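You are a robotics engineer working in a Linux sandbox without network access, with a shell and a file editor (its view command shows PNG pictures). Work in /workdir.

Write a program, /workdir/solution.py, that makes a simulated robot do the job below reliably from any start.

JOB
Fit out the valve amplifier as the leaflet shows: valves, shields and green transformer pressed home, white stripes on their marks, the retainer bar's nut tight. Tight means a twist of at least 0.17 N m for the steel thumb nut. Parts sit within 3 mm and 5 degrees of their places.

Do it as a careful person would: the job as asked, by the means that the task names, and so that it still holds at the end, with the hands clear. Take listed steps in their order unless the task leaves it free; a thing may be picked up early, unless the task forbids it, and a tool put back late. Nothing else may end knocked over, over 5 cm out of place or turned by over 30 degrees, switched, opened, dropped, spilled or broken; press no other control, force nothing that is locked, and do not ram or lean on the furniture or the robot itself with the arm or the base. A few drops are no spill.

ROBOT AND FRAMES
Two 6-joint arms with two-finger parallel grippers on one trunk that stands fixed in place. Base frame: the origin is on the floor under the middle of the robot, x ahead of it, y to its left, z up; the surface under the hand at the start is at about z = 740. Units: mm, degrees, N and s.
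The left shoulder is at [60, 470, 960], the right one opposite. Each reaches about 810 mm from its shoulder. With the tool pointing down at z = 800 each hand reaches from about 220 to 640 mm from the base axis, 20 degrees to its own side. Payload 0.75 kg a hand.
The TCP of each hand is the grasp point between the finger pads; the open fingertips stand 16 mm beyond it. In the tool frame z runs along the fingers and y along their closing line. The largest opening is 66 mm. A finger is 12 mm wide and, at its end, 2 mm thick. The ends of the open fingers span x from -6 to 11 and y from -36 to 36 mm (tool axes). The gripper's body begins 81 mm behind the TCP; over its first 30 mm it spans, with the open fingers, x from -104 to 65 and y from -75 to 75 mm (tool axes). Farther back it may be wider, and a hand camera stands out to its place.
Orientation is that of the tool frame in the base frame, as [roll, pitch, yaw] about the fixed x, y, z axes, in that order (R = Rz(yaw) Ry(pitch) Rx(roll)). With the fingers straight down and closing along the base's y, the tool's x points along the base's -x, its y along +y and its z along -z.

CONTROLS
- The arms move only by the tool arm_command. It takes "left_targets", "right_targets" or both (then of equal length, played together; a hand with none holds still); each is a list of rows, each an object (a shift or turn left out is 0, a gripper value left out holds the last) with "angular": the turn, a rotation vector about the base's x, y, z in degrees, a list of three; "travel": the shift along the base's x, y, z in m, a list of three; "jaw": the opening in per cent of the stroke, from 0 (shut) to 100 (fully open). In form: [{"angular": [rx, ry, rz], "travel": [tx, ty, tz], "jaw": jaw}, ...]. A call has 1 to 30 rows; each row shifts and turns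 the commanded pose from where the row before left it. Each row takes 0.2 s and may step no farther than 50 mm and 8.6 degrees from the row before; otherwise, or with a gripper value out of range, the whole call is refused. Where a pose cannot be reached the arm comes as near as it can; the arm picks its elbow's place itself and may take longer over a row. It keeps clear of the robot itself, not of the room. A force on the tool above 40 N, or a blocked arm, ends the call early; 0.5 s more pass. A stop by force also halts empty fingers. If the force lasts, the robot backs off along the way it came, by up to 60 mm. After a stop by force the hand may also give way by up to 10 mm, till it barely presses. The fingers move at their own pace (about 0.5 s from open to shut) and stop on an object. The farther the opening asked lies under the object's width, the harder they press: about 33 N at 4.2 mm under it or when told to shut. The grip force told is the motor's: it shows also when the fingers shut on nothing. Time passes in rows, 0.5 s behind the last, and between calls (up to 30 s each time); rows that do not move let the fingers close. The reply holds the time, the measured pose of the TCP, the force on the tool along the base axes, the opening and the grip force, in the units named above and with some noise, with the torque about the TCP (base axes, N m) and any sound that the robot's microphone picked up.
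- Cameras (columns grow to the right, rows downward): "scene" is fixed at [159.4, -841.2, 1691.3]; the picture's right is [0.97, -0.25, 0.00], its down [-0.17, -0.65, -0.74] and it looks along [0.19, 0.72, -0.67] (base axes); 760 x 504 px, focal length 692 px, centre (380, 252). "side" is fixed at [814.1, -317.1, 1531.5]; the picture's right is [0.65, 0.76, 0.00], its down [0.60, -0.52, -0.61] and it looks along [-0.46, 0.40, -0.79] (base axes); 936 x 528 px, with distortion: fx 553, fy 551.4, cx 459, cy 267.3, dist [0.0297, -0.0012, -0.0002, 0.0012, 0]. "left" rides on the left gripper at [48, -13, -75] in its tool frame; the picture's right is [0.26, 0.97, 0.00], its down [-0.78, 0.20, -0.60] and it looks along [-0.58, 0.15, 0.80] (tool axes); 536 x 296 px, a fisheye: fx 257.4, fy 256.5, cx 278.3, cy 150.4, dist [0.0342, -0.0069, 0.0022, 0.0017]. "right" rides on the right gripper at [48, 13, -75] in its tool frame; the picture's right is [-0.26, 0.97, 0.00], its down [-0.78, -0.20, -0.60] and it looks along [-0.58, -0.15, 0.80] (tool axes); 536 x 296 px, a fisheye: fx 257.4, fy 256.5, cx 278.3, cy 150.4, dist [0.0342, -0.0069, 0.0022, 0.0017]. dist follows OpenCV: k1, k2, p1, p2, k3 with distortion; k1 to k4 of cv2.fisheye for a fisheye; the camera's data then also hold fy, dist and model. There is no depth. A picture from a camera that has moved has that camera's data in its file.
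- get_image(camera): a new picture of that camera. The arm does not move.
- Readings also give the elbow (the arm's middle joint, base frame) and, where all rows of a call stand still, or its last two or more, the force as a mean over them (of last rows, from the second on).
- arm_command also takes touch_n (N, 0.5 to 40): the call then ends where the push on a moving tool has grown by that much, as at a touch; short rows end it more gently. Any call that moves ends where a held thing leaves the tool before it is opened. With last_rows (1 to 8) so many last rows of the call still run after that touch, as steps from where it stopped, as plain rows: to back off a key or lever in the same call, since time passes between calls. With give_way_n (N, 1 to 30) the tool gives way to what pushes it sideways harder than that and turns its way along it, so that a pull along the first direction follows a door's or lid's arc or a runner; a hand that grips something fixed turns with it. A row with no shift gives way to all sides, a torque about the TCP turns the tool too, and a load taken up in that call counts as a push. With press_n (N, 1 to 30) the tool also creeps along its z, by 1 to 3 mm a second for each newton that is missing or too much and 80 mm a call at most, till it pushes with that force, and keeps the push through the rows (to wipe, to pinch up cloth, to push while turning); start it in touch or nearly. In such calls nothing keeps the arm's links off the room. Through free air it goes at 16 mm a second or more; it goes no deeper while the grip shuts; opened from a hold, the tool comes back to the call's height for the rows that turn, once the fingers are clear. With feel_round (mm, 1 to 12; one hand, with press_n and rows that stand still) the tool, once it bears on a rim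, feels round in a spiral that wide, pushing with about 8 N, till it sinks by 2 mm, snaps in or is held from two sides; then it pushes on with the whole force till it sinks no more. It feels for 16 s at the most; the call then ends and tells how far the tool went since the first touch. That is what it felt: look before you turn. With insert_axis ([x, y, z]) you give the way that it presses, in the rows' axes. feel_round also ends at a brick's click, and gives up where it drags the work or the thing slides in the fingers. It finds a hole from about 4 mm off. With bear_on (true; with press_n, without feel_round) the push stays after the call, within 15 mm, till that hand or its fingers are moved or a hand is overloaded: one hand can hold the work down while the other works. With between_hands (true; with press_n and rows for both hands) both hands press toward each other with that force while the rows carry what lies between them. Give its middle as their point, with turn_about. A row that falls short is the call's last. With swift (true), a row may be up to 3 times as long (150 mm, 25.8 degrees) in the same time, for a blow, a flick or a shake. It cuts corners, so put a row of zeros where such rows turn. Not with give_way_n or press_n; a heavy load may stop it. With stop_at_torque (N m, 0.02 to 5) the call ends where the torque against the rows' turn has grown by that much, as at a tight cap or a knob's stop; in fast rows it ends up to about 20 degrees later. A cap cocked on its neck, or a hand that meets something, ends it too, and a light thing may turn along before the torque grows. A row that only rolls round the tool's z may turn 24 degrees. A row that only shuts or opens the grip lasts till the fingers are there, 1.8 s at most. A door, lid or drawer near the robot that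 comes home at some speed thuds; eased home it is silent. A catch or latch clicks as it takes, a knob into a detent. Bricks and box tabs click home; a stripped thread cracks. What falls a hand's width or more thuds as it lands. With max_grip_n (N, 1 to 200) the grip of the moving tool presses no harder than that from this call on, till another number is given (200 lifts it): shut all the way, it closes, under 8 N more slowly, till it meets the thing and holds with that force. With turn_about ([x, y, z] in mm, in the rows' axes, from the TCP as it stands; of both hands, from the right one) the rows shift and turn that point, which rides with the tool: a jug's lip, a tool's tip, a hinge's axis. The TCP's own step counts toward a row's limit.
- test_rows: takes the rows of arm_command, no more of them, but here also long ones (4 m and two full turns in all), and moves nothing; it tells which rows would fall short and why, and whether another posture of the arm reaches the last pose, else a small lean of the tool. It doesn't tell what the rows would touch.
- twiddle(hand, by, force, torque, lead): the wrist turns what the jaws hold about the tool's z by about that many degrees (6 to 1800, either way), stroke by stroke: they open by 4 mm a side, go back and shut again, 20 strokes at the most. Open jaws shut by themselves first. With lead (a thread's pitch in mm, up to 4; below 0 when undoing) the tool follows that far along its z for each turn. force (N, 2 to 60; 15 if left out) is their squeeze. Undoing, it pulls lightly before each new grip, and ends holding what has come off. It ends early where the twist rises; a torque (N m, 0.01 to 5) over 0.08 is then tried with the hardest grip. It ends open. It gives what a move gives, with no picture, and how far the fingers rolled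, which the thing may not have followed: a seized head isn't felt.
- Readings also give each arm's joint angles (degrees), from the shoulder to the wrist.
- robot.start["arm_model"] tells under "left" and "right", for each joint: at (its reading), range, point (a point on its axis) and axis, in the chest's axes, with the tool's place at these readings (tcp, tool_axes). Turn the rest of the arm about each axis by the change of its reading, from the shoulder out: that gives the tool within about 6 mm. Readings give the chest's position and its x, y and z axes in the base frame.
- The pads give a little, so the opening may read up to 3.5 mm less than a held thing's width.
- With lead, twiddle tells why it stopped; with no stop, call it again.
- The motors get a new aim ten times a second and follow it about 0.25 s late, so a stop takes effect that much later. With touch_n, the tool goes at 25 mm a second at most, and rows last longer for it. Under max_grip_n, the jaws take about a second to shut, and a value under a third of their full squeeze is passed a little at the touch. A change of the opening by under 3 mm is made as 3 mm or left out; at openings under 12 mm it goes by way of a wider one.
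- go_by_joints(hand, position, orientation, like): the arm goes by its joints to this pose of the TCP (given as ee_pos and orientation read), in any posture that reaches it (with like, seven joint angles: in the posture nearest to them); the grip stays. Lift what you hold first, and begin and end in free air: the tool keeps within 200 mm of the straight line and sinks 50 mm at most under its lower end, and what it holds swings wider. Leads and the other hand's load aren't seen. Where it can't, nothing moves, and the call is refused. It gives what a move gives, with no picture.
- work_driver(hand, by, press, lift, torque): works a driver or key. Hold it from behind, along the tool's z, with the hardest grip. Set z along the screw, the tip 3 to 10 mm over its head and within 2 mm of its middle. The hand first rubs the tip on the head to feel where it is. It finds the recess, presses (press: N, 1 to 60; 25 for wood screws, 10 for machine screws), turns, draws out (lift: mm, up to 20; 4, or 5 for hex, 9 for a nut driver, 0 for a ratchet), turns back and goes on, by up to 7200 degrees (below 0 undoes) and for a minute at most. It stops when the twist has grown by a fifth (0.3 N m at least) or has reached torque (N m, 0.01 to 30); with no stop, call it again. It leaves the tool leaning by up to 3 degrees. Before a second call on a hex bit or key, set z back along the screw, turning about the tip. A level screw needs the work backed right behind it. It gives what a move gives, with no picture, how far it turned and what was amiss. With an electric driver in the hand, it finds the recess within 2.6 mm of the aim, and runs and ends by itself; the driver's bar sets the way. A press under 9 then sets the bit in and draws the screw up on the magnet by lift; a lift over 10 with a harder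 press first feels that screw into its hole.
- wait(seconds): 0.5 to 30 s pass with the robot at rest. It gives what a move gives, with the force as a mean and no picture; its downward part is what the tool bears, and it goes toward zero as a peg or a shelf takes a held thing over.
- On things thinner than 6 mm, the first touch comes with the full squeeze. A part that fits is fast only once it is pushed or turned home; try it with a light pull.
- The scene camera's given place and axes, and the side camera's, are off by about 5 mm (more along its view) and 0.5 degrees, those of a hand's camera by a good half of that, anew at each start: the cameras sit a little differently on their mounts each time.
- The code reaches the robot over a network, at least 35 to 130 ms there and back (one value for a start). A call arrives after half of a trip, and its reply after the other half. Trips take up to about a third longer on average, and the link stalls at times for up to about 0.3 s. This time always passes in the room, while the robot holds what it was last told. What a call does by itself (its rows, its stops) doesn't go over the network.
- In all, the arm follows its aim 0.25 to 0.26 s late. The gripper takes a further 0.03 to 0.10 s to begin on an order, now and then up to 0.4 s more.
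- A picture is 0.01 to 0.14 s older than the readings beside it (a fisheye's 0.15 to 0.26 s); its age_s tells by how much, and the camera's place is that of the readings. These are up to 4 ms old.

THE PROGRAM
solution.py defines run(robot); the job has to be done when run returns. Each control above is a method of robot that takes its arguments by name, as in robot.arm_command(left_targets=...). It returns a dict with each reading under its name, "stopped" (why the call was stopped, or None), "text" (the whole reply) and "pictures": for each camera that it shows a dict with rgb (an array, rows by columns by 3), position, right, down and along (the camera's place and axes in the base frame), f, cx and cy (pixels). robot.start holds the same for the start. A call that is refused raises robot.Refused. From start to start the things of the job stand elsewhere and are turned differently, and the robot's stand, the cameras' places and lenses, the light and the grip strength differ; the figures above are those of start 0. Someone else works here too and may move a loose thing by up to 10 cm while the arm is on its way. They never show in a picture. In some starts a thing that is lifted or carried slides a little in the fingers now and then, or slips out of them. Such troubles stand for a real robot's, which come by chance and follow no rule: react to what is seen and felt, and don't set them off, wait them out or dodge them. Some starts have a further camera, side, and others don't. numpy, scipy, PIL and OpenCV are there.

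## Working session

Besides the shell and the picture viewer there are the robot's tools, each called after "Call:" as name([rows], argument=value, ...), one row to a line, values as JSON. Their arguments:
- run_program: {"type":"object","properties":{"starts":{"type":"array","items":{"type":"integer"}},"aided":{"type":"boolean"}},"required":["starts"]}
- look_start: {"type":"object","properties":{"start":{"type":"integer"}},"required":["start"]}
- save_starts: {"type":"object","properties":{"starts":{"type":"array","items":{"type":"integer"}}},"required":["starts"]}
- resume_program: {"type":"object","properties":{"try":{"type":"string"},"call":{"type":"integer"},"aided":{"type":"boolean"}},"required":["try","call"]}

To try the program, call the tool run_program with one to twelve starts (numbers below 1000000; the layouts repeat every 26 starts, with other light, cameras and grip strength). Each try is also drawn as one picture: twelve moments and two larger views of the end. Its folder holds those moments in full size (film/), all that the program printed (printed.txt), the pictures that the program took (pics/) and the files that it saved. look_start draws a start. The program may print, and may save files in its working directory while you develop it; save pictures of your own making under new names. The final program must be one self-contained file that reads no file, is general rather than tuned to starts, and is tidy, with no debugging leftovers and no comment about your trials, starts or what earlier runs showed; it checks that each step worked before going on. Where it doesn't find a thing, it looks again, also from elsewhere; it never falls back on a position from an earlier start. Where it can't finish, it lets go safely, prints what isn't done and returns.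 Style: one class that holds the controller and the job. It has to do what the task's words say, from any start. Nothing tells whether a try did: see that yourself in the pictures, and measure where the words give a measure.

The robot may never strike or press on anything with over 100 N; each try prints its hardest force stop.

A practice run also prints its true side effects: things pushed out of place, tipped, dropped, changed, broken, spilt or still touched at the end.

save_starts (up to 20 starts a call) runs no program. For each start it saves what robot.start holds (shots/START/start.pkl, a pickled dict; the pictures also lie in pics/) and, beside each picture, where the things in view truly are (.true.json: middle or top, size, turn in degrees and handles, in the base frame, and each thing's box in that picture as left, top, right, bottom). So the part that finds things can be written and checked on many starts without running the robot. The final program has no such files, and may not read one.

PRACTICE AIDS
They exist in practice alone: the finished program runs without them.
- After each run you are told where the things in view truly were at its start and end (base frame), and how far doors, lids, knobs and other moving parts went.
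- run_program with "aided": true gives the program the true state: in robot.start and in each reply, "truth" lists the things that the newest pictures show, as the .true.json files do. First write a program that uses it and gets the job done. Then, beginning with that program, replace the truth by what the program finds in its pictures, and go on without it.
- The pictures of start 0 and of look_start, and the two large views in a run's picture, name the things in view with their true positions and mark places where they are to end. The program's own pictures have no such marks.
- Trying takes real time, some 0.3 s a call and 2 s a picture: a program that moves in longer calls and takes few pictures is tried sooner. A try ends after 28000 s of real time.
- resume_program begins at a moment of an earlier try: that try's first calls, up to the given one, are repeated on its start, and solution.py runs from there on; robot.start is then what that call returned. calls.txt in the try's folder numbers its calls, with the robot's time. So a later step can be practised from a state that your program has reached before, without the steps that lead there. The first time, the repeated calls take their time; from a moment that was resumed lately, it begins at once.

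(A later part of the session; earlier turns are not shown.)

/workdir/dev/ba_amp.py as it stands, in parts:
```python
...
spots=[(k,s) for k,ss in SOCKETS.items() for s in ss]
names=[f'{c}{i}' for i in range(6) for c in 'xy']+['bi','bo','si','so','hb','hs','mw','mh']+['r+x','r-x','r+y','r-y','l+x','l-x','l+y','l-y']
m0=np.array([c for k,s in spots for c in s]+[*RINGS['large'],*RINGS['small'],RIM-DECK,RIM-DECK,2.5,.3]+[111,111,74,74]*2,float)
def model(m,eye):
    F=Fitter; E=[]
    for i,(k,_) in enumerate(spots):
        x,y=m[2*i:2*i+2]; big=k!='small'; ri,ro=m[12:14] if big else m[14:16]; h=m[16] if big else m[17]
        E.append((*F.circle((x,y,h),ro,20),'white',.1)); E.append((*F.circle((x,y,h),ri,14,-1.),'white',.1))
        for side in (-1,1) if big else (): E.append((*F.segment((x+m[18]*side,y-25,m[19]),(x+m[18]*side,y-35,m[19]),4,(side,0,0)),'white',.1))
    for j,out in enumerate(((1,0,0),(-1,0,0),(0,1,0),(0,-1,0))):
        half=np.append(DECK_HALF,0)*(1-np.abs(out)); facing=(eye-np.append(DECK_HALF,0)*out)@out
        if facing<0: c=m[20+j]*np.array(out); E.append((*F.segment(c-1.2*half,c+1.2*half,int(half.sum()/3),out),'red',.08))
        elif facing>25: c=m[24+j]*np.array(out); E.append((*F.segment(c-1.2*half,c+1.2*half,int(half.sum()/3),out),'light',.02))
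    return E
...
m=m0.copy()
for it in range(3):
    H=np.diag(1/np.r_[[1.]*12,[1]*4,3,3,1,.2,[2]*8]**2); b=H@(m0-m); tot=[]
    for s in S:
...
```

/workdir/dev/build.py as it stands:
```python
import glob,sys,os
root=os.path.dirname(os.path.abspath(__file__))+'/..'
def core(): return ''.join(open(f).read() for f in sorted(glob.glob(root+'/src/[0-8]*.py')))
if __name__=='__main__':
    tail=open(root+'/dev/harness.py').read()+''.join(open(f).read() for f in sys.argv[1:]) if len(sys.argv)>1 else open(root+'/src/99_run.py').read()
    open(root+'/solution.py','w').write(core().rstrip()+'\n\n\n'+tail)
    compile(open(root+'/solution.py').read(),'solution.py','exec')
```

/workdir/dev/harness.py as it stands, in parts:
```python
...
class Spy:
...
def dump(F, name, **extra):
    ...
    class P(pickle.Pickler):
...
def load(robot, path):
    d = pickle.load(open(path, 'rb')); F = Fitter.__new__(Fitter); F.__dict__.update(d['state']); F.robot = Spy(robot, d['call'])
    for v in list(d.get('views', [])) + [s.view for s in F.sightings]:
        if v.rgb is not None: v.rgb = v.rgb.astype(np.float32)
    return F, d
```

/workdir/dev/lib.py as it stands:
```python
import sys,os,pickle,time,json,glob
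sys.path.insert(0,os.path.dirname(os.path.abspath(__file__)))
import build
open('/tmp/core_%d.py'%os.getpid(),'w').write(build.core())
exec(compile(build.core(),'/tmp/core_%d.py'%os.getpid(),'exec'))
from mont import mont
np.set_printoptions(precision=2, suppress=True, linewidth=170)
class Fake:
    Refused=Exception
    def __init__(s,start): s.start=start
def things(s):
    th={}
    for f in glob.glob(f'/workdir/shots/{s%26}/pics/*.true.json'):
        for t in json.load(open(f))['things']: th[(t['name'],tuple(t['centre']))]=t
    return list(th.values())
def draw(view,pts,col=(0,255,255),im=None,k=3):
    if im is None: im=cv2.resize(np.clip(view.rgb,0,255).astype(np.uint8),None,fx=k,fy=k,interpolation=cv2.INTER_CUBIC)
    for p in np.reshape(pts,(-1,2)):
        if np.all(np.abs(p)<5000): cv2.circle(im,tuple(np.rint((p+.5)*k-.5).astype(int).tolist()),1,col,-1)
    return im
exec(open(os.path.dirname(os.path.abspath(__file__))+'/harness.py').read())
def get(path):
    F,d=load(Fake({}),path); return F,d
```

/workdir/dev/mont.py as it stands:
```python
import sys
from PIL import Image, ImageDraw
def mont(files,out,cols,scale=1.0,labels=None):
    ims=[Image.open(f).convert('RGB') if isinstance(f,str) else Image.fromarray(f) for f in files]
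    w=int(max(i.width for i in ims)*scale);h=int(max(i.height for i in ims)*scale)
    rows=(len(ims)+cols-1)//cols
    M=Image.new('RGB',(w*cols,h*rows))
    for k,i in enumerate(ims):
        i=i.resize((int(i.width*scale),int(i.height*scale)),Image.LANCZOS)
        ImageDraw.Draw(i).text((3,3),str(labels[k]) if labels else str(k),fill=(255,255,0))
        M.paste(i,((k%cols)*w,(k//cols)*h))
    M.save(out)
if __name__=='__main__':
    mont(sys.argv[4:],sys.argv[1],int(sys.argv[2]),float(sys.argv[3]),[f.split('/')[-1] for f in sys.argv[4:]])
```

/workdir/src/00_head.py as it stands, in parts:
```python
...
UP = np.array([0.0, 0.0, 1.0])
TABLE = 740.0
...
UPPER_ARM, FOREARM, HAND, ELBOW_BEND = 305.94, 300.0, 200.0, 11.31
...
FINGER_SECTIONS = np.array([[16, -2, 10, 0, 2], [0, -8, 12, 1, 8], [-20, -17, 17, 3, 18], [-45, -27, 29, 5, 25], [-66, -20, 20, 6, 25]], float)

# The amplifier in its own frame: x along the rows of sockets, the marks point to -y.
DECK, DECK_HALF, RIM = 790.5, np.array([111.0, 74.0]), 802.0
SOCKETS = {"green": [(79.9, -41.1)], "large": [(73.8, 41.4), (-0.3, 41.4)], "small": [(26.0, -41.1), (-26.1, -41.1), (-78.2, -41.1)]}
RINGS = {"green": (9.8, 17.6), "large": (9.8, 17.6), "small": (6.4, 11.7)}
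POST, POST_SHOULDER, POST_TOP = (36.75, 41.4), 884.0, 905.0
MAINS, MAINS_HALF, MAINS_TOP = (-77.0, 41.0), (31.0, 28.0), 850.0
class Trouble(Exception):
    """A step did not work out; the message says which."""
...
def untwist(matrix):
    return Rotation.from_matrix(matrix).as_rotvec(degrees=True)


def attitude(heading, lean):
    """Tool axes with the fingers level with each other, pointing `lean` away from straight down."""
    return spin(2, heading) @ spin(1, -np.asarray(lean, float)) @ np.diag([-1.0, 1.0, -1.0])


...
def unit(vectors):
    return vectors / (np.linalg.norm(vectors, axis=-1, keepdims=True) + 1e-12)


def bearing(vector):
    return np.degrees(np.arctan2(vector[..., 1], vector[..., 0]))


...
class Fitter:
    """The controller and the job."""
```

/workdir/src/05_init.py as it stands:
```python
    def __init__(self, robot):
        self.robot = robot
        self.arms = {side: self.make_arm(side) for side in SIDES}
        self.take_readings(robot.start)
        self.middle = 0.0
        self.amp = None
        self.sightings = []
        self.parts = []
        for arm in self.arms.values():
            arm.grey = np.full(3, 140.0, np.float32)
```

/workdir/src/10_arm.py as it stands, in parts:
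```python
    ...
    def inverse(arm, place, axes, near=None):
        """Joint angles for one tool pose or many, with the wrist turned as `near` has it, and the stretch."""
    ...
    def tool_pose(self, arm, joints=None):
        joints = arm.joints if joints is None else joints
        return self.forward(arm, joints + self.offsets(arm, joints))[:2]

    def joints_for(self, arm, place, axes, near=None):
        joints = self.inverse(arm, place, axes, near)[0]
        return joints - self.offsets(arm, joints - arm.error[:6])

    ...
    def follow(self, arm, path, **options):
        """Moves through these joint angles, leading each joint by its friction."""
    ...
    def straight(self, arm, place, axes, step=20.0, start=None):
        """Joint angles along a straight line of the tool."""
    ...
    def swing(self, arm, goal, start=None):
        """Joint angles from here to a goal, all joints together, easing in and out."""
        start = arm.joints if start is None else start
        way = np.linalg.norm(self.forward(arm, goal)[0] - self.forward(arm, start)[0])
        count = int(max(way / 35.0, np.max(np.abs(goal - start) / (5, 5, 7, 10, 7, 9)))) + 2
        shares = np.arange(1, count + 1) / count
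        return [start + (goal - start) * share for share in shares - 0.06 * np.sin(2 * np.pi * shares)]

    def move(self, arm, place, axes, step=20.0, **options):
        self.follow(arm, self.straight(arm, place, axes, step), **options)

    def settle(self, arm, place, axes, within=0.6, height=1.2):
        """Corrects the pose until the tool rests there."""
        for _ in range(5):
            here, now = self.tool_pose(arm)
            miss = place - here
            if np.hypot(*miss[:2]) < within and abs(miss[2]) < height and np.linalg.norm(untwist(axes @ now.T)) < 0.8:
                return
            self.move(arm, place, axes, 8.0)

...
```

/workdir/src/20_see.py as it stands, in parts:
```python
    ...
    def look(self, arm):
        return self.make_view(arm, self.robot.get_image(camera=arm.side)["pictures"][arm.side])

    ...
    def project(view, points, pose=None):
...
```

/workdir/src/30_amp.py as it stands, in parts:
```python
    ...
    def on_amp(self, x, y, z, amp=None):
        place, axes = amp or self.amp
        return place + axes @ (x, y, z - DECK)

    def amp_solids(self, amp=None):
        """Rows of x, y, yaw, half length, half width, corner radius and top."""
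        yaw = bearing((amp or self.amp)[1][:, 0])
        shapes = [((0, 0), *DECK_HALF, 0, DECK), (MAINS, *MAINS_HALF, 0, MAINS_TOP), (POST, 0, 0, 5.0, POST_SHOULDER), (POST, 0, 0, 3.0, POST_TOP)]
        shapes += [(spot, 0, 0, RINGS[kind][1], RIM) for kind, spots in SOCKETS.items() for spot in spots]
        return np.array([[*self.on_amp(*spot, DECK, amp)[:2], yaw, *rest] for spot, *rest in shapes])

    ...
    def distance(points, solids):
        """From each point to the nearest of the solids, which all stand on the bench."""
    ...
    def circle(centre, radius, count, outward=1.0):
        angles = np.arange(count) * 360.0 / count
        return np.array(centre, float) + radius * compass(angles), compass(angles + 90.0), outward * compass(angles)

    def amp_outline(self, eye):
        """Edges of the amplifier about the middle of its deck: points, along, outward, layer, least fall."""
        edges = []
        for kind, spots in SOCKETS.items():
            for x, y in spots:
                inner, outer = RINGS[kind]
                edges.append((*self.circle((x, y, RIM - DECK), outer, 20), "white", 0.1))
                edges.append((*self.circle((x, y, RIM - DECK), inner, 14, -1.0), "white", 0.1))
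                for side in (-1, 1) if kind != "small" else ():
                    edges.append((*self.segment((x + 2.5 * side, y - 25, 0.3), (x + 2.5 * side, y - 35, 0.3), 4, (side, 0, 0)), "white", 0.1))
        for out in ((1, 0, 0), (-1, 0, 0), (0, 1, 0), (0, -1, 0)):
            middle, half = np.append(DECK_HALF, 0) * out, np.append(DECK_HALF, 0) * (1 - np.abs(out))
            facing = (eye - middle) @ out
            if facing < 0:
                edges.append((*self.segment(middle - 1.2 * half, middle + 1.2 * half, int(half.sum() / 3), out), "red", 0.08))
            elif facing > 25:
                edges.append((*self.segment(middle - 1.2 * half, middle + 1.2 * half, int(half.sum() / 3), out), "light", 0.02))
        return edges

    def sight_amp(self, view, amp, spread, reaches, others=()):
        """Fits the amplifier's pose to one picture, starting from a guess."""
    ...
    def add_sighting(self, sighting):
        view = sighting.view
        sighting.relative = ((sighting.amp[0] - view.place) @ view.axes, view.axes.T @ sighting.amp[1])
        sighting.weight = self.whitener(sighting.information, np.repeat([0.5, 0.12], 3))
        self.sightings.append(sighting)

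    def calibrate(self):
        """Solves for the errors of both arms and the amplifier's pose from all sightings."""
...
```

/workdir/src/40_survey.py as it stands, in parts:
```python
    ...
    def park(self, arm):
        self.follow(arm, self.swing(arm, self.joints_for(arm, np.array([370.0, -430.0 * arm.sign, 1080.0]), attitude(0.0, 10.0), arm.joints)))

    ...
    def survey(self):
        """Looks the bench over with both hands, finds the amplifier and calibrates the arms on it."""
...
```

```bash
cd /workdir; python3 - <<'E'
p='src/00_head.py'; s=open(p).read()
s=s.replace('{"green": [(79.9, -41.1)], "large": [(73.8, 41.4), (-0.3, 41.4)], "small": [(26.0, -41.1), (-26.1, -41.1), (-78.2, -41.1)]}','{"green": [(80.0, -41.0)], "large": [(74.0, 41.0), (0.0, 41.0)], "small": [(26.0, -41.0), (-26.0, -41.0), (-78.0, -41.0)]}')
s=s.replace('(36.75, 41.4)','(37.0, 41.0)').replace('790.5,','790.0,')
open(p,'w').write(s)
p='dev/ba_amp.py'; s=open(p).read()
s=s.replace("'l+y','l-y']","'l+y','l-y','rh','lh']").replace("+[111,111,74,74]*2,float)","+[111,111,74,74]*2+[-2,-2],float)").replace("[[1.]*12,[1]*4,3,3,1,.2,[2]*8]","[[.01]*12,[1]*4,.01,3,1,2,[2]*10]")
s=s.replace("c=m[20+j]*np.array(out)","c=m[20+j]*np.array(out)+m[28]*UP").replace("c=m[24+j]*np.array(out)","c=m[24+j]*np.array(out)+m[29]*UP").replace('range(3):','range(5):')
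open(p,'w').write(s)
E
python3 dev/ba_amp.py runs/007_start*/survey.pkl | tail -4
```

```text
0.19020859896588002 {'x0': 79.99, 'y0': -41.0, 'x1': 74.0, 'y1': 41.0, 'x2': 0.0, 'y2': 41.0, 'x3': 26.0, 'y3': -41.0, 'x4': -25.99, 'y4': -41.0, 'x5': -78.0, 'y5': -41.0, 'bi': 9.81, 'bo': 17.53, 'si': 6.33, 'so': 11.73, 'hb': 12.0, 'hs': 12.05, 'mw': 2.48, 'mh': 0.2, 'r+x': 111.64, 'r-x': 111.81, 'r+y': 75.4, 'r-y': 73.54, 'l+x': 110.1, 'l-x': 109.92, 'l+y': 73.93, 'l-y': 71.79, 'rh': -1.85, 'lh': -3.87}
0.18941829353230152 {'x0': 79.99, 'y0': -41.0, 'x1': 74.0, 'y1': 41.0, 'x2': 0.01, 'y2': 41.0, 'x3': 26.0, 'y3': -41.0, 'x4': -25.99, 'y4': -41.0, 'x5': -78.01, 'y5': -41.0, 'bi': 9.81, 'bo': 17.53, 'si': 6.33, 'so': 11.73, 'hb': 12.0, 'hs': 12.05, 'mw': 2.48, 'mh': 0.19, 'r+x': 111.65, 'r-x': 111.8, 'r+y': 75.4, 'r-y': 73.52, 'l+x': 110.07, 'l-x': 109.91, 'l+y': 73.92, 'l-y': 71.77, 'rh': -1.83, 'lh': -3.93}
[0.01 0.01 0.01 0.01 0.01 0.01 0.01 0.01 0.01 0.01 0.01 0.01 0.01 0.01 0.01 0.01 0.01 0.03 0.02 0.05 0.04 0.05 0.05 0.04 0.09 0.06 0.06 0.04 0.05 0.1 ]
[0.19 0.21 0.09]
```

```bash
cd /workdir; python3 - <<'E'
p='src/00_head.py'; s=open(p).read()
s=s.replace('np.array([111.0, 74.0])','np.array([111.7, 74.5])').replace('(9.8, 17.6)','(9.8, 17.5)').replace('(6.4, 11.7)','(6.3, 11.7)')
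open(p,'w').write(s)
p='src/30_amp.py'; s=open(p).read()
s=s.replace("middle, half = np.append(DECK_HALF, 0) * out, np","middle, half = np.append(DECK_HALF, 0) * out + (0, 1, -1.8), np")
s=s.replace("""            elif facing > 25:
""","""            elif facing > 25:
                middle = middle - 1.7 * np.array(out) - 2.1 * UP
""").replace("0.3), (x + 2.5 * side, y - 35, 0.3)","0.2), (x + 2.5 * side, y - 35, 0.2)").replace("shapes = [((0, 0),","shapes = [((0, 1),")
open(p,'w').write(s)
E
cat > /tmp/t.py <<'E'
import sys; sys.path.insert(0,'/workdir/dev')
from lib import *
for s in (0,1,4,6):
    F,d=get(f'runs/007_start{s}/survey.pkl'); old=F.sightings; F.sightings=[]
    for g in old: F.add_sighting(F.sight_amp(g.view,F.amp,(4,2),(4,2,1.5)))
    F.calibrate(); r=F.calibrate(); R=r[-6*len(F.sightings):].reshape(-1,6); print(s,r.std(),F.amp[0],[a.error for a in F.arms.values()])
    for g,x in zip(F.sightings,R):
        v=g.view; place, axes = v.place + v.axes @ g.relative[0], v.axes @ g.relative[1]
        if s<2: print(v.arm.side,[i for i,u in enumerate(d['views']) if u is v],round(g.share,2),g.count,x,place-F.amp[0],untwist(axes@F.amp[1].T))
E
python3 /tmp/t.py
```

```text
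0 0.736612908596081 [455.64  54.46 790.  ] [array([-0.97, -0.29,  0.15,  3.07,  0.9 ,  3.4 , -0.01,  0.17, -0.32, -0.82, -0.19, -5.93, -0.23, -0.05,  0.03]), array([ 0.36,  0.08,  0.24, -1.8 ,  1.74,  0.03, -1.85,  0.22,  0.8 , -0.23,  1.52,  2.18, -0.04,  0.06, -0.06])]
left [1] 0.88 135 [-0.06  1.62  0.62  0.43 -1.53  1.41] [-0.03  0.88  0.76] [ 0.18 -0.76  0.24]
left [2] 0.86 97 [ 0.82 -0.1  -0.88  0.56 -1.47  0.7 ] [ 0.43 -0.11 -0.79] [-0.02 -0.5   0.11]
left [3] 0.92 106 [ 1.12  0.39 -0.2  -0.91  0.76 -0.34] [ 0.61  0.18 -0.3 ] [-0.27  0.16 -0.19]
left [4] 0.92 290 [-0.5  -0.39  0.4  -0.99  0.91 -0.43] [-0.25 -0.2   0.22] [-0.16  0.16 -0.08]
left [5] 0.93 274 [-2.2  -1.37  0.21 -0.25  0.76 -0.04] [-1.19 -0.69  0.3 ] [-0.02  0.17 -0.  ]
left [6] 0.92 253 [ 0.73  0.67 -0.22 -0.15  1.26  0.24] [ 0.37  0.34 -0.12] [-0.02  0.18  0.03]
left [7] 0.91 193 [ 0.11  0.5   1.07 -0.16  0.24 -0.4 ] [0.06 0.25 0.55] [-0.02  0.05 -0.05]
left [8] 0.85 179 [-0.21 -0.19 -0.09  0.89 -0.36  0.12] [-0.11 -0.1  -0.06] [ 0.13 -0.06  0.03]
left [9] 0.93 195 [-1.61 -0.96  0.1   2.46 -0.14 -0.25] [-0.81 -0.5  -0.  ] [ 0.37 -0.05 -0.04]
right [13] 0.94 132 [-1.26 -0.78  0.75 -0.01  0.67 -0.14] [-0.64 -0.43  0.49] [-0.07  0.16 -0.02]
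right [14] 0.93 172 [-0.18 -0.26  0.03  0.99  1.2   0.01] [-0.09 -0.14  0.04] [0.19 0.24 0.02]
right [15] 0.94 250 [ 0.07 -0.62  0.88  0.26 -0.01 -0.03] [ 0.04 -0.31  0.48] [0.06 0.01 0.01]
right [16] 0.97 262 [-0.27 -0.29 -0.6  -1.72 -0.25 -0.03] [-0.14 -0.15 -0.3 ] [-0.25 -0.01 -0.03]
right [17] 0.94 229 [-0.69  0.5   1.22 -1.2  -0.23  0.11] [-0.35  0.25  0.63] [-0.16 -0.02 -0.  ]
right [18] 0.97 163 [ 1.13  1.07 -1.59 -0.04 -0.25 -0.18] [ 0.57  0.58 -0.95] [ 0.05 -0.05  0.  ]
right [19] 0.95 237 [ 1.55  1.51 -0.14  0.33  0.44  0.11] [ 0.78  0.77 -0.11] [0.06 0.06 0.02]
1 2.557618565936445 [496.8  155.45 790.  ] [array([-0.01, -0.01,  0.27, -2.1 ,  0.48,  1.34, -0.18,  0.09,  0.34, -2.48,  2.55,  1.37, -0.27,  0.06,  0.35]), array([-0.24,  0.29, -0.8 ,  1.66, -0.64,  1.15, -0.48,  0.12,  0.49,  0.55,  0.82, -2.58,  0.11,  0.32,  0.12])]
left [0] 0.9 240 [-0.68 -0.29  0.41 -3.69 -0.36 -0.99] [-0.42 -0.13  0.38] [-0.6   0.04 -0.29]
left [1] 0.91 217 [-0.57  1.25 -0.07 -0.53  1.97 -0.44] [-0.29  0.63  0.01] [-0.1   0.35 -0.08]
left [2] 0.89 186 [ 0.68  1.49 -1.42  0.65  1.59  0.36] [ 0.35  0.75 -0.79] [0.05 0.3  0.03]
left [3] 0.92 194 [ 0.41  0.07  0.55 -0.11  1.17  0.86] [0.21 0.04 0.28] [-0.02  0.23  0.1 ]
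left [4] 0.94 219 [-0.06 -0.44  1.28 -1.17  1.74  0.38] [-0.03 -0.22  0.68] [-0.19  0.36  0.04]
left [5] 0.89 137 [-1.59 -1.    1.    0.36 -0.38  0.18] [-1.18 -0.72  1.37] [0.02 0.2  0.05]
left [6] 0.9 212 [ 0.25  1.53 -1.39  0.13  1.76  0.4 ] [ 0.13  0.77 -0.77] [0.03 0.25 0.07]
left [7] 0.93 226 [-0.61 -0.51  0.9  -2.61  1.03 -0.3 ] [-0.32 -0.26  0.5 ] [-0.36  0.19 -0.08]
left [8] 0.91 207 [-0.36  0.02 -0.45 -0.29  1.53 -0.15] [-0.18  0.02 -0.23] [-0.04  0.23 -0.06]
left [9] 0.91 231 [ 0.54 -0.88  0.31 -0.9   0.43 -0.25] [ 0.27 -0.44  0.15] [-0.13  0.08 -0.05]
right [15] 0.95 165 [-1.93 -0.27  0.24 -0.81 -0.2  -1.17] [-1.41 -0.42  0.96] [-0.21  0.18 -0.25]
right [16] 0.97 253 [ 0.02 -0.37 -0.07 -0.15 -0.03  0.32] [ 0.01 -0.19 -0.03] [-0.02 -0.    0.04]
right [17] 0.91 226 [-0.77 -0.52  0.18 -0.59  0.09  0.59] [-0.4  -0.28  0.13] [-0.1   0.02  0.06]
right [18] 0.92 229 [ 1.17  1.22 -0.22  0.15 -0.65 -0.07] [ 0.61  0.81 -0.39] [ 0.1  -0.12  0.03]
right [19] 0.92 231 [ 0.29  0.58  0.16 -0.14  0.75 -0.25] [0.15 0.34 0.02] [-0.    0.11 -0.03]
4 0.6986923783218292 [442.11  35.82 790.  ] [array([-0.67, -0.3 ,  0.53,  0.24,  0.77, -3.17,  0.26,  0.17,  0.11, -1.78, -2.7 ,  3.64, -0.05, -0.09, -0.22]), array([ 1.36,  0.35, -0.54, -1.61, -1.55, -1.41,  0.22,  0.62, -0.22,  1.29,  0.11,  1.  , -0.07, -0.08, -0.19])]
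6 0.7177294543728718 [526.47 150.54 790.  ] [array([ 1.67,  0.04,  0.16, -3.26, -1.64,  1.03, -0.56,  0.43,  0.75,  0.18, -1.88, -2.9 , -0.02,  0.07, -0.04]), array([ 0.28,  0.52, -0.23, -2.34,  0.8 , -1.  , -0.28, -0.43,  0.22,  1.82, -1.3 ,  7.43, -0.08, -0.06,  0.1 ])]
```

```bash
cd /workdir; cat >> /tmp/x <<'E'
E
python3 - <<'E'
p='/workdir/src/00_head.py'; s=open(p).read()
s=s.replace('''
# The amplifier in its own frame''','''# The rest of the hand as boxes: x, y and z from and to.
HAND_BOXES = [(-20, 20, -76, 76, -95, -68), (-38, 20, -27, 27, -130, -95), (-112, -55, -30, 30, -130, -90), (-55, -38, -20, 20, -130, -105),
              (20, 62, -24, 24, -92, -70), (-30, 30, -30, 30, -215, -130)]

# The amplifier in its own frame''')
open(p,'w').write(s)
E
cat > src/50_plan.py <<'E'

    # ---------------------------------------------------------------- keeping clear

    @staticmethod
    def finger_cloud(gap):
        """Points on the outline of both fingers in the tool frame."""
        points = []
        for z in (16, 11, 5, -2, -10, -19, -28, -37, -46, -56, -66):
            x0, x1, y0, y1 = (np.interp(-z, -FINGER_SECTIONS[:, 0], column) for column in FINGER_SECTIONS.T[1:])
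            points += [(x, gap / 2 + y, z) for x in np.linspace(x0, x1, int((x1 - x0) / 11) + 2) for y in (y0, y1)]
        return np.vstack([points, np.array(points) * (1, -1, 1)])

    @staticmethod
    def body_cloud():
        """Points on the faces of the hand's body in the tool frame."""
        points = []
        for box in HAND_BOXES:
            low, high = np.array(box[::2], float), np.array(box[1::2], float)
            grid = np.stack(np.meshgrid(*(np.linspace(a, b, int((b - a) / 21) + 2) for a, b in zip(low, high))), -1).reshape(-1, 3)
            points.append(grid[np.any((grid == low) | (grid == high), axis=1)])
        return np.vstack(points)

    def solids(self, *without):
        """All that stands on the bench, as rows for `distance`."""
        rows = [part.solid for part in self.parts if not any(part is other for other in without)]
        return np.vstack([self.amp_solids(), *self.fixtures, *rows])

    def room(self, points, solids):
        """Free room round each point: to the solids, the bench and the leaflets behind it."""
        behind = (self.back + 0.4 * (points[..., 2] - TABLE) - points[..., 0]) / 1.08
        room = np.minimum(np.minimum(points[..., 2] - TABLE + 3.0, behind), 40.0)
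        low = points[..., 2] < solids[:, 6].max() + 40.0
        if low.any():
            spots = points[low]
            gaps = np.maximum(np.maximum(spots[:, :2].min(0) - solids[:, :2], solids[:, :2] - spots[:, :2].max(0)), 0.0)
            near = np.linalg.norm(gaps, axis=1) - np.hypot(solids[:, 3], solids[:, 4]) - solids[:, 5] < 40.0
            room[low] = np.minimum(room[low], self.distance(spots, solids[near]))
        return room

    def clearance(self, arm, places, axes, gap, solids, load=None):
        """Least free room of the fingers, a load, the hand and the forearm at each of these poses."""
        fingers = self.finger_cloud(gap)
        cloud = np.vstack([fingers, np.zeros((0, 3)) if load is None else load, self.body])
        margins = np.where(np.arange(len(cloud)) < len(cloud) - len(self.body), 0.0, 6.0)
        room = self.room((places[..., None, :] + cloud @ np.swapaxes(axes, -1, -2)).astype(np.float32), solids) - margins
        wrist = places - axes[..., 2] * HAND
        forearm = wrist[..., None, :] + unit(arm.shoulder + 330.0 * UP - wrist)[..., None, :] * np.array([[20.0], [50.0], [85.0]])
        return np.minimum(room.min(-1), self.room(forearm - 32.0 * UP, solids).min(-1) - 15.0)

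    def path_clearance(self, arm, path):
        """Clearance along a path of joint angles, with what the hand holds."""
        path = np.array([arm.joints, *path])
        fine = [a + (b - a) * share for a, b in zip(path, path[1:]) for share in (0.34, 0.67, 1.0)]
        places, axes = (np.array(column) for column in zip(*(self.tool_pose(arm, joints) for joints in [path[0], *fine])))
        return self.clearance(arm, places, axes, arm.gap, self.solids(arm.holds), arm.holds and arm.holds.cloud)

    def raised(self, arm, joints, height):
        """The same attitude with the tool no lower than this, drawn toward the shoulder as far as the reach asks."""
        place, axes = self.tool_pose(arm, joints)
        place = place + UP * max(height - place[2], 0.0)
        while self.inverse(arm, place, axes)[1] > 580.0:
            place = place + 5.0 * unit((arm.shoulder - place) * (1, 1, 0))
        return place, axes

    def travel(self, arm, goal, rest=0):
        """Goes to these joint angles by the lowest way that keeps clear."""
        for other in self.arms.values():
            if other is not arm and -other.sign * self.tool_pose(other)[0][1] < 400.0:
                self.retire(other)
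        best = (-np.inf, None)
        for height in (0.0, 860.0, 900.0, 935.0, 970.0, 1010.0, 1050.0):
            rise = self.straight(arm, *self.raised(arm, arm.joints, height), 30.0)
            fall = self.straight(arm, *self.raised(arm, goal, height), 30.0, goal)[::-1] + [goal]
            path = rise + self.swing(arm, fall[0], rise[-1]) + fall[1:]
            path = [joints for before, joints in zip([arm.joints] + path, path) if np.abs(joints - before).max() > 1e-3] or [goal]
            room = self.path_clearance(arm, path)
            steps = np.arange(len(room))
            wanted = np.minimum(np.minimum(room[0] - 1.0 + 0.6 * steps, room[-1] - 1.0 + 0.6 * steps[::-1]), 16.0)
            best = max(best, (np.min(room - wanted), path), key=lambda entry: entry[0])
            if best[0] >= 0.0:
                break
        if best[0] < -10.0:
            raise Trouble(f"the {arm.side} arm finds no free way")
        self.follow(arm, best[1], rest=rest)

    def retire(self, arm):
        self.move(arm, *self.raised(arm, arm.joints, 1000.0), 35.0)
        self.park(arm)
E
python3 - <<'E'
p='/workdir/src/05_init.py'; s=open(p).read()
s=s.replace("        self.parts = []\n","        self.parts, self.fixtures, self.back = [], [], 700.0\n        self.body = self.body_cloud()\n")
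open(p,'w').write(s)
E
cat >> dev/harness.py <<'E'
def truth_things(s):
    import glob, json
    th = {}
    for f in glob.glob(f'/workdir/shots/{s%26}/pics/*.true.json'):
        for t in json.load(open(f))['things']: th[(t['name'], tuple(t['centre']))] = t
    return list(th.values())
def from_truth(F, s):
    th = truth_things(s); a = [t for t in th if t['name'] == 'valve amplifier'][0]
    off = F.on_amp(0, 1, DECK)[:2] - a['centre'][:2]; F.parts = []; F.fixtures = []; F.body = F.body_cloud(); F.back = 680.
    for t in th:
        k = {'large valve': 'large', 'small valve': 'small', 'green transformer': 'green', 'valve shield': 'shield', 'steel thumb nut': 'nut', 'retainer bar': 'bar'}.get(t['name'])
        c = np.array(t['centre'], float) + [*off, 0]; z = t['size']
        if k and k != 'bar': F.parts.append(Record(kind=k, c=c, t=t, solid=np.array([*c[:2], 0, 0, 0, z[0] / 2 if t['tilt'] < 45 else 30, t['foot_top_z'][1]])))
        elif k: F.parts.append(Record(kind=k, c=c, t=t, solid=np.array([*c[:2], t['yaw'], z[0] / 2, z[1] / 2, 0, t['foot_top_z'][1]])))
        elif t['name'] != 'valve amplifier': F.fixtures.append(np.array([*c[:2], t['yaw'], z[0] / 2, z[1] / 2, 0, t['foot_top_z'][1]]))
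def recal(F):
    old = F.sightings; F.sightings = []
    for g in old: F.add_sighting(F.sight_amp(g.view, F.amp, (4, 2), (4, 2, 1.5)))
    F.calibrate(); F.calibrate()
def near(F, x, y): return min(F.parts, key=lambda p: np.hypot(p.c[0] - x, p.c[1] - y))
def closeup(F, arm, target, turn, lean, dist, off=22):
    target = np.array(target, float); axes = attitude(bearing(target - arm.shoulder) + turn, lean)
    for d in np.arange(dist, 300, 8.):
        place = target - axes @ (d * np.array([-np.sin(np.radians(off)), 0, np.cos(np.radians(off))]) + (48, 0, -75))
        if F.inverse(arm, place, axes)[1] < 580 and F.clearance(arm, place, axes, arm.gap, F.solids(arm.holds), arm.holds and arm.holds.cloud) > 12:
            return F.joints_for(arm, place, axes)
E
cat > dev/e2.py <<'E'
def run(robot):
    F, d = load(robot, '/workdir/runs/007_start0/survey.pkl'); recal(F); from_truth(F, 0); views = []
    F.fixtures.append(np.array([465, -135, -90, 55, 105, 0, 762.]))
    for side, spots in (('left', [(263, 230), (309, 85)]), ('right', [(271, -24), (317, -125), (393, -161), (561, -206), (622, -154), (610, -66)])):
        arm = F.arms[side]
        for x, y in spots:
            p = near(F, x, y)
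            for turn, lean in ((-30, 5), (25, 20), (-15, 50)):
                j = closeup(F, arm, p.c, turn, lean, 120)
                if j is None: print('none', p.kind, turn, lean); continue
                F.travel(arm, j, rest=2); v = F.look(arm); v.part = p; views.append(v)
    F.retire(arm)
    dump(F, 'close', views=views)
E
python3 dev/build.py dev/e2.py; cat > /tmp/t.py <<'E'
import sys; sys.path.insert(0,'/workdir/dev')
from lib import *
F,d=get('runs/007_start0/survey.pkl'); from_truth(F,0); print(len(F.body),len(F.finger_cloud(30)),[ (t['name'],t['centre'],t['size'],t['yaw']) for t in things(3) if 'rack' in t['name']])
def fol(arm,path,**k): print(len(path),F.path_clearance(arm,path).min().round(1),F.tool_pose(arm,path[-1])[0]); arm.joints=path[-1]
F.follow=fol; F.look=lambda a:Record(); exec(open('dev/e2.py').read().replace("F, d = load(robot, '/workdir/runs/007_start0/survey.pkl');","").replace("    dump","    #")); t=time.time(); run(None); print(time.time()-t)
E
sed -i 's/^     recal/    recal/' /tmp/t.py; sed -i "s|survey.pkl');\",\"\")|survey.pkl'); \",\"\")|" /tmp/t.py; python3 /tmp/t.py
```

```text
304 200 [('valve rack', [518.0, -81.0, 751.0], [110.0, 210.0, 22.0], -90.0)]
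14 14.7 [258.61 227.53 783.39]
17 14.7 [250.04 231.54 782.12]
16 17.7 [248.01 250.94 772.64]
19 16.9 [304.63  82.53 809.39]
13 14.1 [278.6   99.15 831.9 ]
14 12.2 [276.66 172.46 820.89]
6 12.2 [ 276.66  172.46 1000.  ]
33 25.0 [ 370.  430. 1080.]
18 22.5 [266.53 -26.66 804.39]
10 17.5 [266.64 -36.13 803.12]
15 20.0 [250.04 -46.37 793.65]
18 15.6 [ 312.52 -127.64  792.39]
16 13.0 [ 310.74 -136.94  791.12]
16 13.0 [ 268.66 -162.67  791.54]
18 16.5 [ 388.51 -163.62  817.39]
14 16.5 [ 385.06 -172.44  816.12]
14 16.5 [ 365.84 -175.71  806.65]
19 18.3 [ 556.51 -208.59  804.39]
9 19.1 [ 550.86 -216.19  803.12]
24 13.7 [ 531.45 -214.29  793.65]
none large -30 5
23 13.7 [ 612.07 -164.34  822.11]
18 16.0 [ 592.62 -162.98  812.64]
none large -30 5
18 17.6 [ 580.52 -114.54  869.68]
16 17.6 [581.58 -77.99 812.64]
6 18.4 [ 581.58  -77.99 1000.01]
13 25.0 [ 370.   -430.   1079.99]
1.5092613697052002
```

Call:
resume_program(try="007_start0", call=43, aided=true)

```text
start 0: the program ran to its end; ended at 157 s after 48 calls; force stops 0; side effects: none; picture: runs/008_start0/film.png
truly, at the start (base frame, mm): valve amplifier middle [461.0, 57.0, 822.0], turned -93.0 degrees; retainer bar middle [317.0, -125.0, 756.0], turned -80.0 degrees; large valve middle [610.0, -66.0, 787.0], turned -35.0 degrees; large valve middle [622.0, -154.0, 787.0], turned 85.0 degrees; small valve middle [604.0, -13.0, 768.0], turned -164.0 degrees; small valve middle [271.0, -24.0, 768.0], turned -52.0 degrees; small valve middle [561.0, -206.0, 768.0], turned 65.0 degrees; green transformer middle [393.0, -161.0, 781.0], turned -65.0 degrees; valve shield middle [309.0, 85.0, 773.0], turned 87.0 degrees; valve shield middle [326.0, 140.0, 773.0], turned -177.0 degrees;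 valve shield middle [342.0, 202.0, 773.0], turned 31.0 degrees; steel thumb nut middle [263.0, 230.0, 747.0], turned -92.0 degrees; orange block middle [410.0, 263.0, 765.0], turned -94.0 degrees; short cream block middle [330.0, 263.0, 752.0], turned -90.0 degrees; wooden rest middle [317.0, -125.0, 746.0], turned 10.0 degrees; teal block middle [410.0, 337.0, 777.0], turned -98.0 degrees
truly, at the end (base frame, mm): valve amplifier middle [461.0, 57.0, 822.0], turned -93.0 degrees; retainer bar middle [317.0, -125.0, 756.0], turned -80.0 degrees; large valve middle [610.0, -66.0, 787.0], turned -35.0 degrees; large valve middle [622.0, -154.0, 787.0], turned 85.0 degrees; small valve middle [604.0, -13.0, 768.0], turned -164.0 degrees; small valve middle [271.0, -24.0, 768.0], turned -52.0 degrees; small valve middle [561.0, -206.0, 768.0], turned 65.0 degrees; green transformer middle [393.0, -161.0, 781.0], turned -65.0 degrees; valve shield middle [309.0, 85.0, 773.0], turned 87.0 degrees; valve shield middle [326.0, 140.0, 773.0], turned -177.0 degrees; valve shield middle [342.0, 202.0, 773.0], turned 31.0 degrees; steel thumb nut middle [304.0, 170.0, 747.0], turned -92.0 degrees; teal block middle [410.0, 337.0, 777.0], turned -98.0 degrees; tall brown block middle [490.0, 337.0, 790.0], turned -97.0 degrees; short cream block middle [330.0, 337.0, 752.0], turned -97.0 degrees; dowelled board middle [480.0, 480.0, 755.0], turned -90.0 degrees
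none large -30 5
none large -30 5
dump close call 91 t 157.5
```

```bash
cd /workdir; cat > /tmp/t.py <<'E'
import sys; sys.path.insert(0,'/workdir/dev')
from lib import *
F,d=get('runs/008_start0/close.pkl'); V=d['views']
mont([np.clip(v.rgb,0,255).astype(np.uint8)[:220,110:450] for v in V],'/tmp/m.png',5,1.15)
E
python3 /tmp/t.py
```

```text
(no output)
```

View /tmp/m.png

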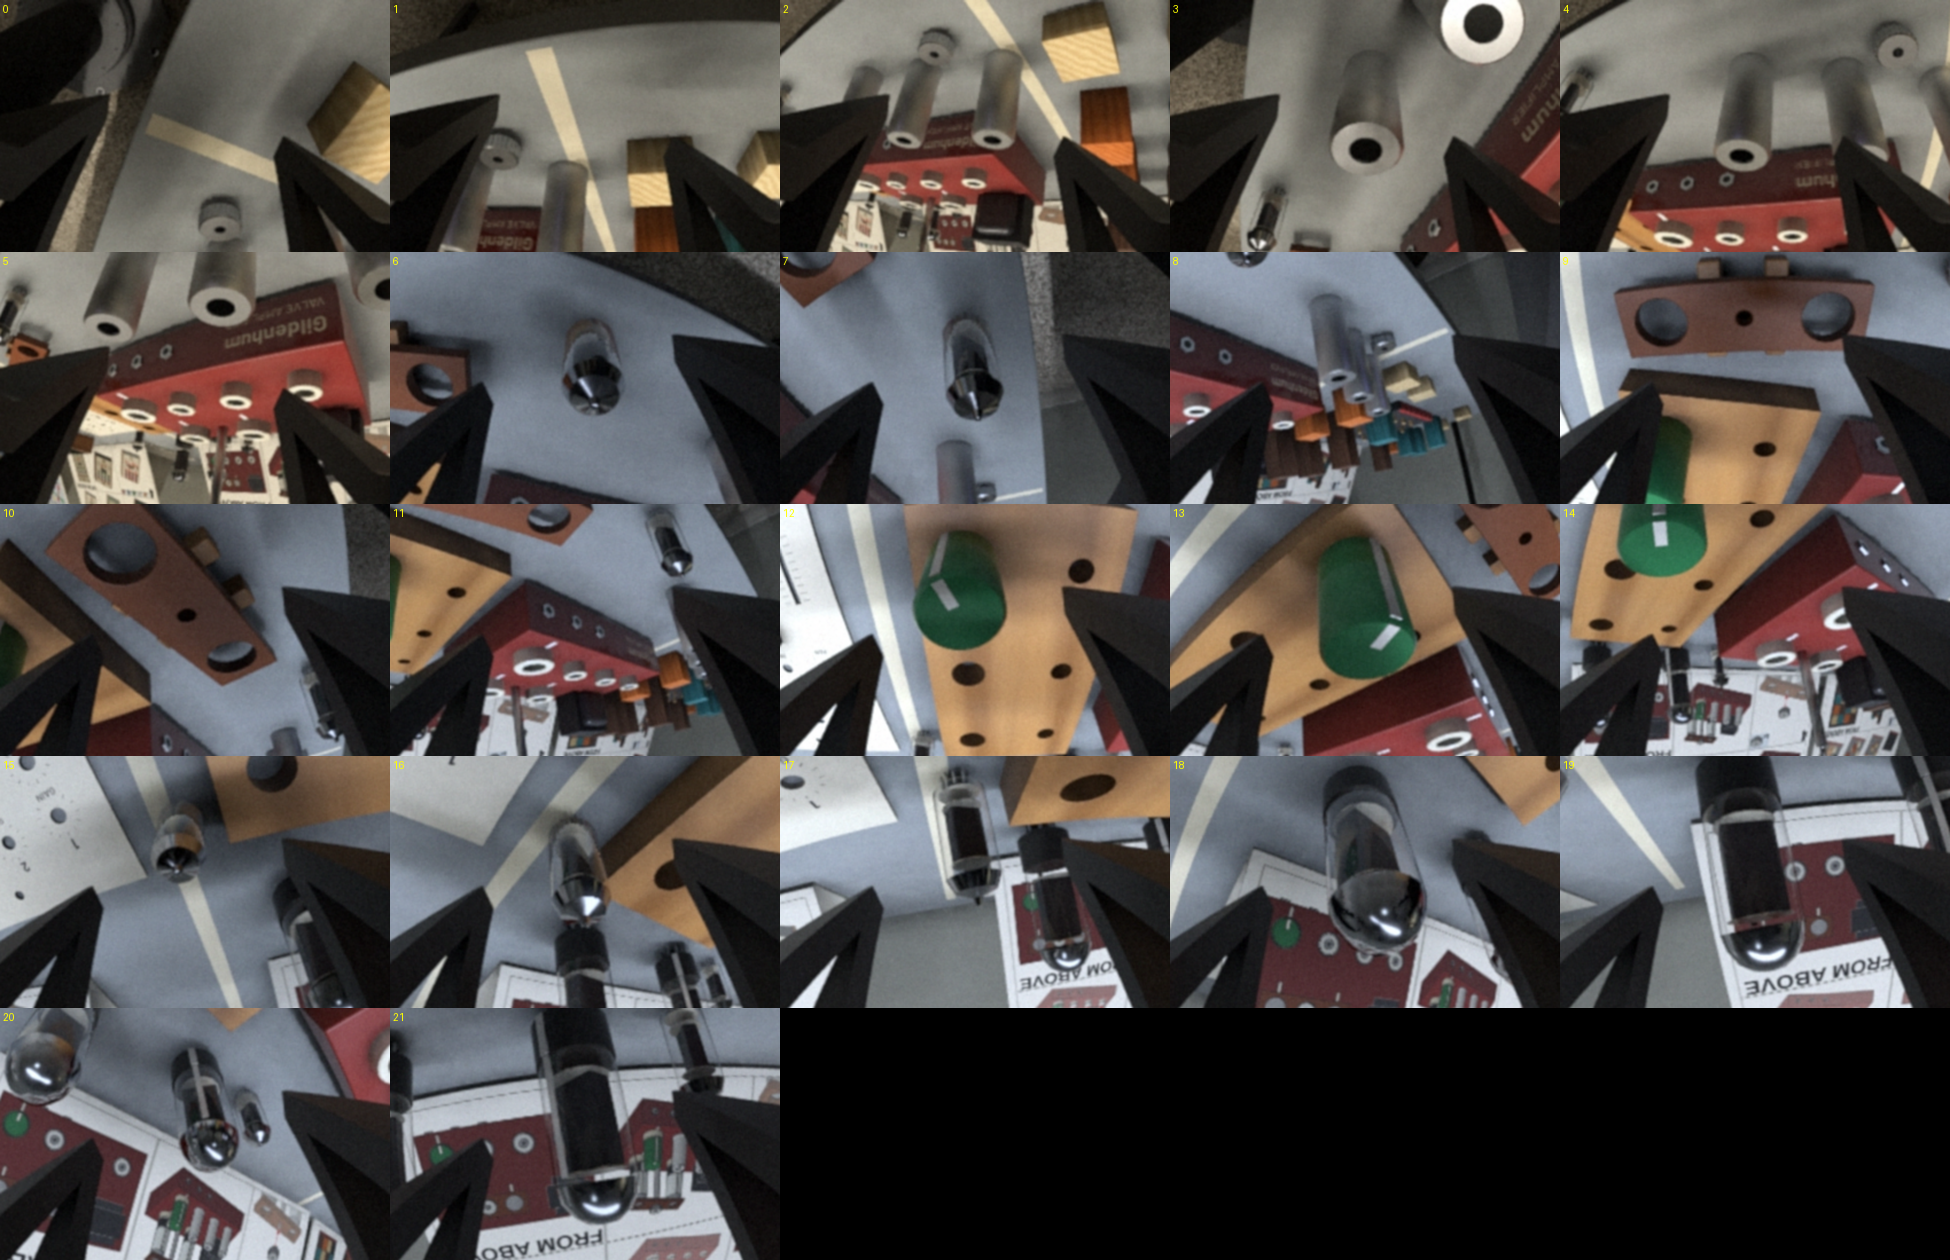

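```bash
cd /workdir; cat >> dev/lib.py <<'E'
def slab(views,O,U,W,ur,vr,res,grid=10,gamma=.65):
    uu,vv=np.meshgrid(np.arange(*ur,res),np.arange(vr[1],vr[0],-res)); P=np.array(O,float)+uu[...,None]*U+vv[...,None]*W; ims=[]
    for v in views:
        uv=Fitter.project(v,P).astype(np.float32); ims.append(cv2.remap(v.rgb,uv[...,0],uv[...,1],cv2.INTER_CUBIC))
    im=(255*np.clip(np.median(ims,0)/255,0,1)**gamma).astype(np.uint8).copy()
    if not grid: return im
    for g in range(int(np.ceil(ur[0]/grid))*grid,int(ur[1]),grid):
        x=int(round((g-ur[0])/res)); cv2.putText(im,str(g),(x-8,12),0,.3,(0,255,255))
        for g2 in range(int(np.ceil(vr[0]/grid))*grid,int(vr[1]),grid): cv2.circle(im,(x,int(round((vr[1]-g2)/res))),1,(0,255,255),-1)
    for g in range(int(np.ceil(vr[0]/grid))*grid,int(vr[1]),grid): cv2.putText(im,str(g),(1,int(round((vr[1]-g)/res))+3),0,.3,(0,255,255))
    return im
def sideview(v,P,w,zr,res,z0=740,**k):
    d=np.r_[P[:2],0]-v.place; U=unit(np.array([d[1],-d[0],0])); return slab([v],[P[0],P[1],z0],U,UP,(-w,w),zr,res,**k)
def save(im,path='/tmp/m.png'): cv2.imwrite(path,np.ascontiguousarray(im[...,::-1]))
E
cat > /tmp/t.py <<'E'
import sys; sys.path.insert(0,'/workdir/dev')
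from lib import *
F,d=get('runs/008_start0/close.pkl'); V=d['views']
L=[(17,None),(16,None),(7,None),(19,None),(21,None),(20,None),(13,None),(4,None),(1,(300,168))]
ims=[]
for i,c in L:
    c=V[i].part.c if c is None else np.array(c); ims.append(sideview(V[i],c,22,(-15,110),.2)); d_=V[i].place-np.r_[c[:2],770]; print(i,c,np.degrees(np.arctan2(d_[2],np.hypot(*d_[:2]))),bearing(d_),V[i].part.t['yaw'])
save(np.hstack(ims))
E
python3 /tmp/t.py
```

```text
17 [ 556.63 -208.59  768.  ] 18.884332637317627 -175.23653896718267 65.0
16 [ 556.63 -208.59  768.  ] 44.96869548228416 -136.91685289146557 65.0
7 [266.63 -26.59 768.  ] 45.76939237167396 -98.64328044605999 -52.0
19 [ 617.63 -156.59  787.  ] 26.515459242754194 -173.7142747294694 85.0
21 [605.63 -68.59 787.  ] 26.154963606345532 -165.82378807843642 -35.0
20 [605.63 -68.59 787.  ] 52.16110434147744 -123.38464132369845 -35.0
13 [ 388.63 -163.59  781.  ] 51.90212378586679 -119.59620177128996 -65.0
4 [304.63  82.41 773.  ] 46.76691454671984 155.1890120377104 87.0
1 [300 168] 27.71281043892189 146.51519161704184 -92.0
```

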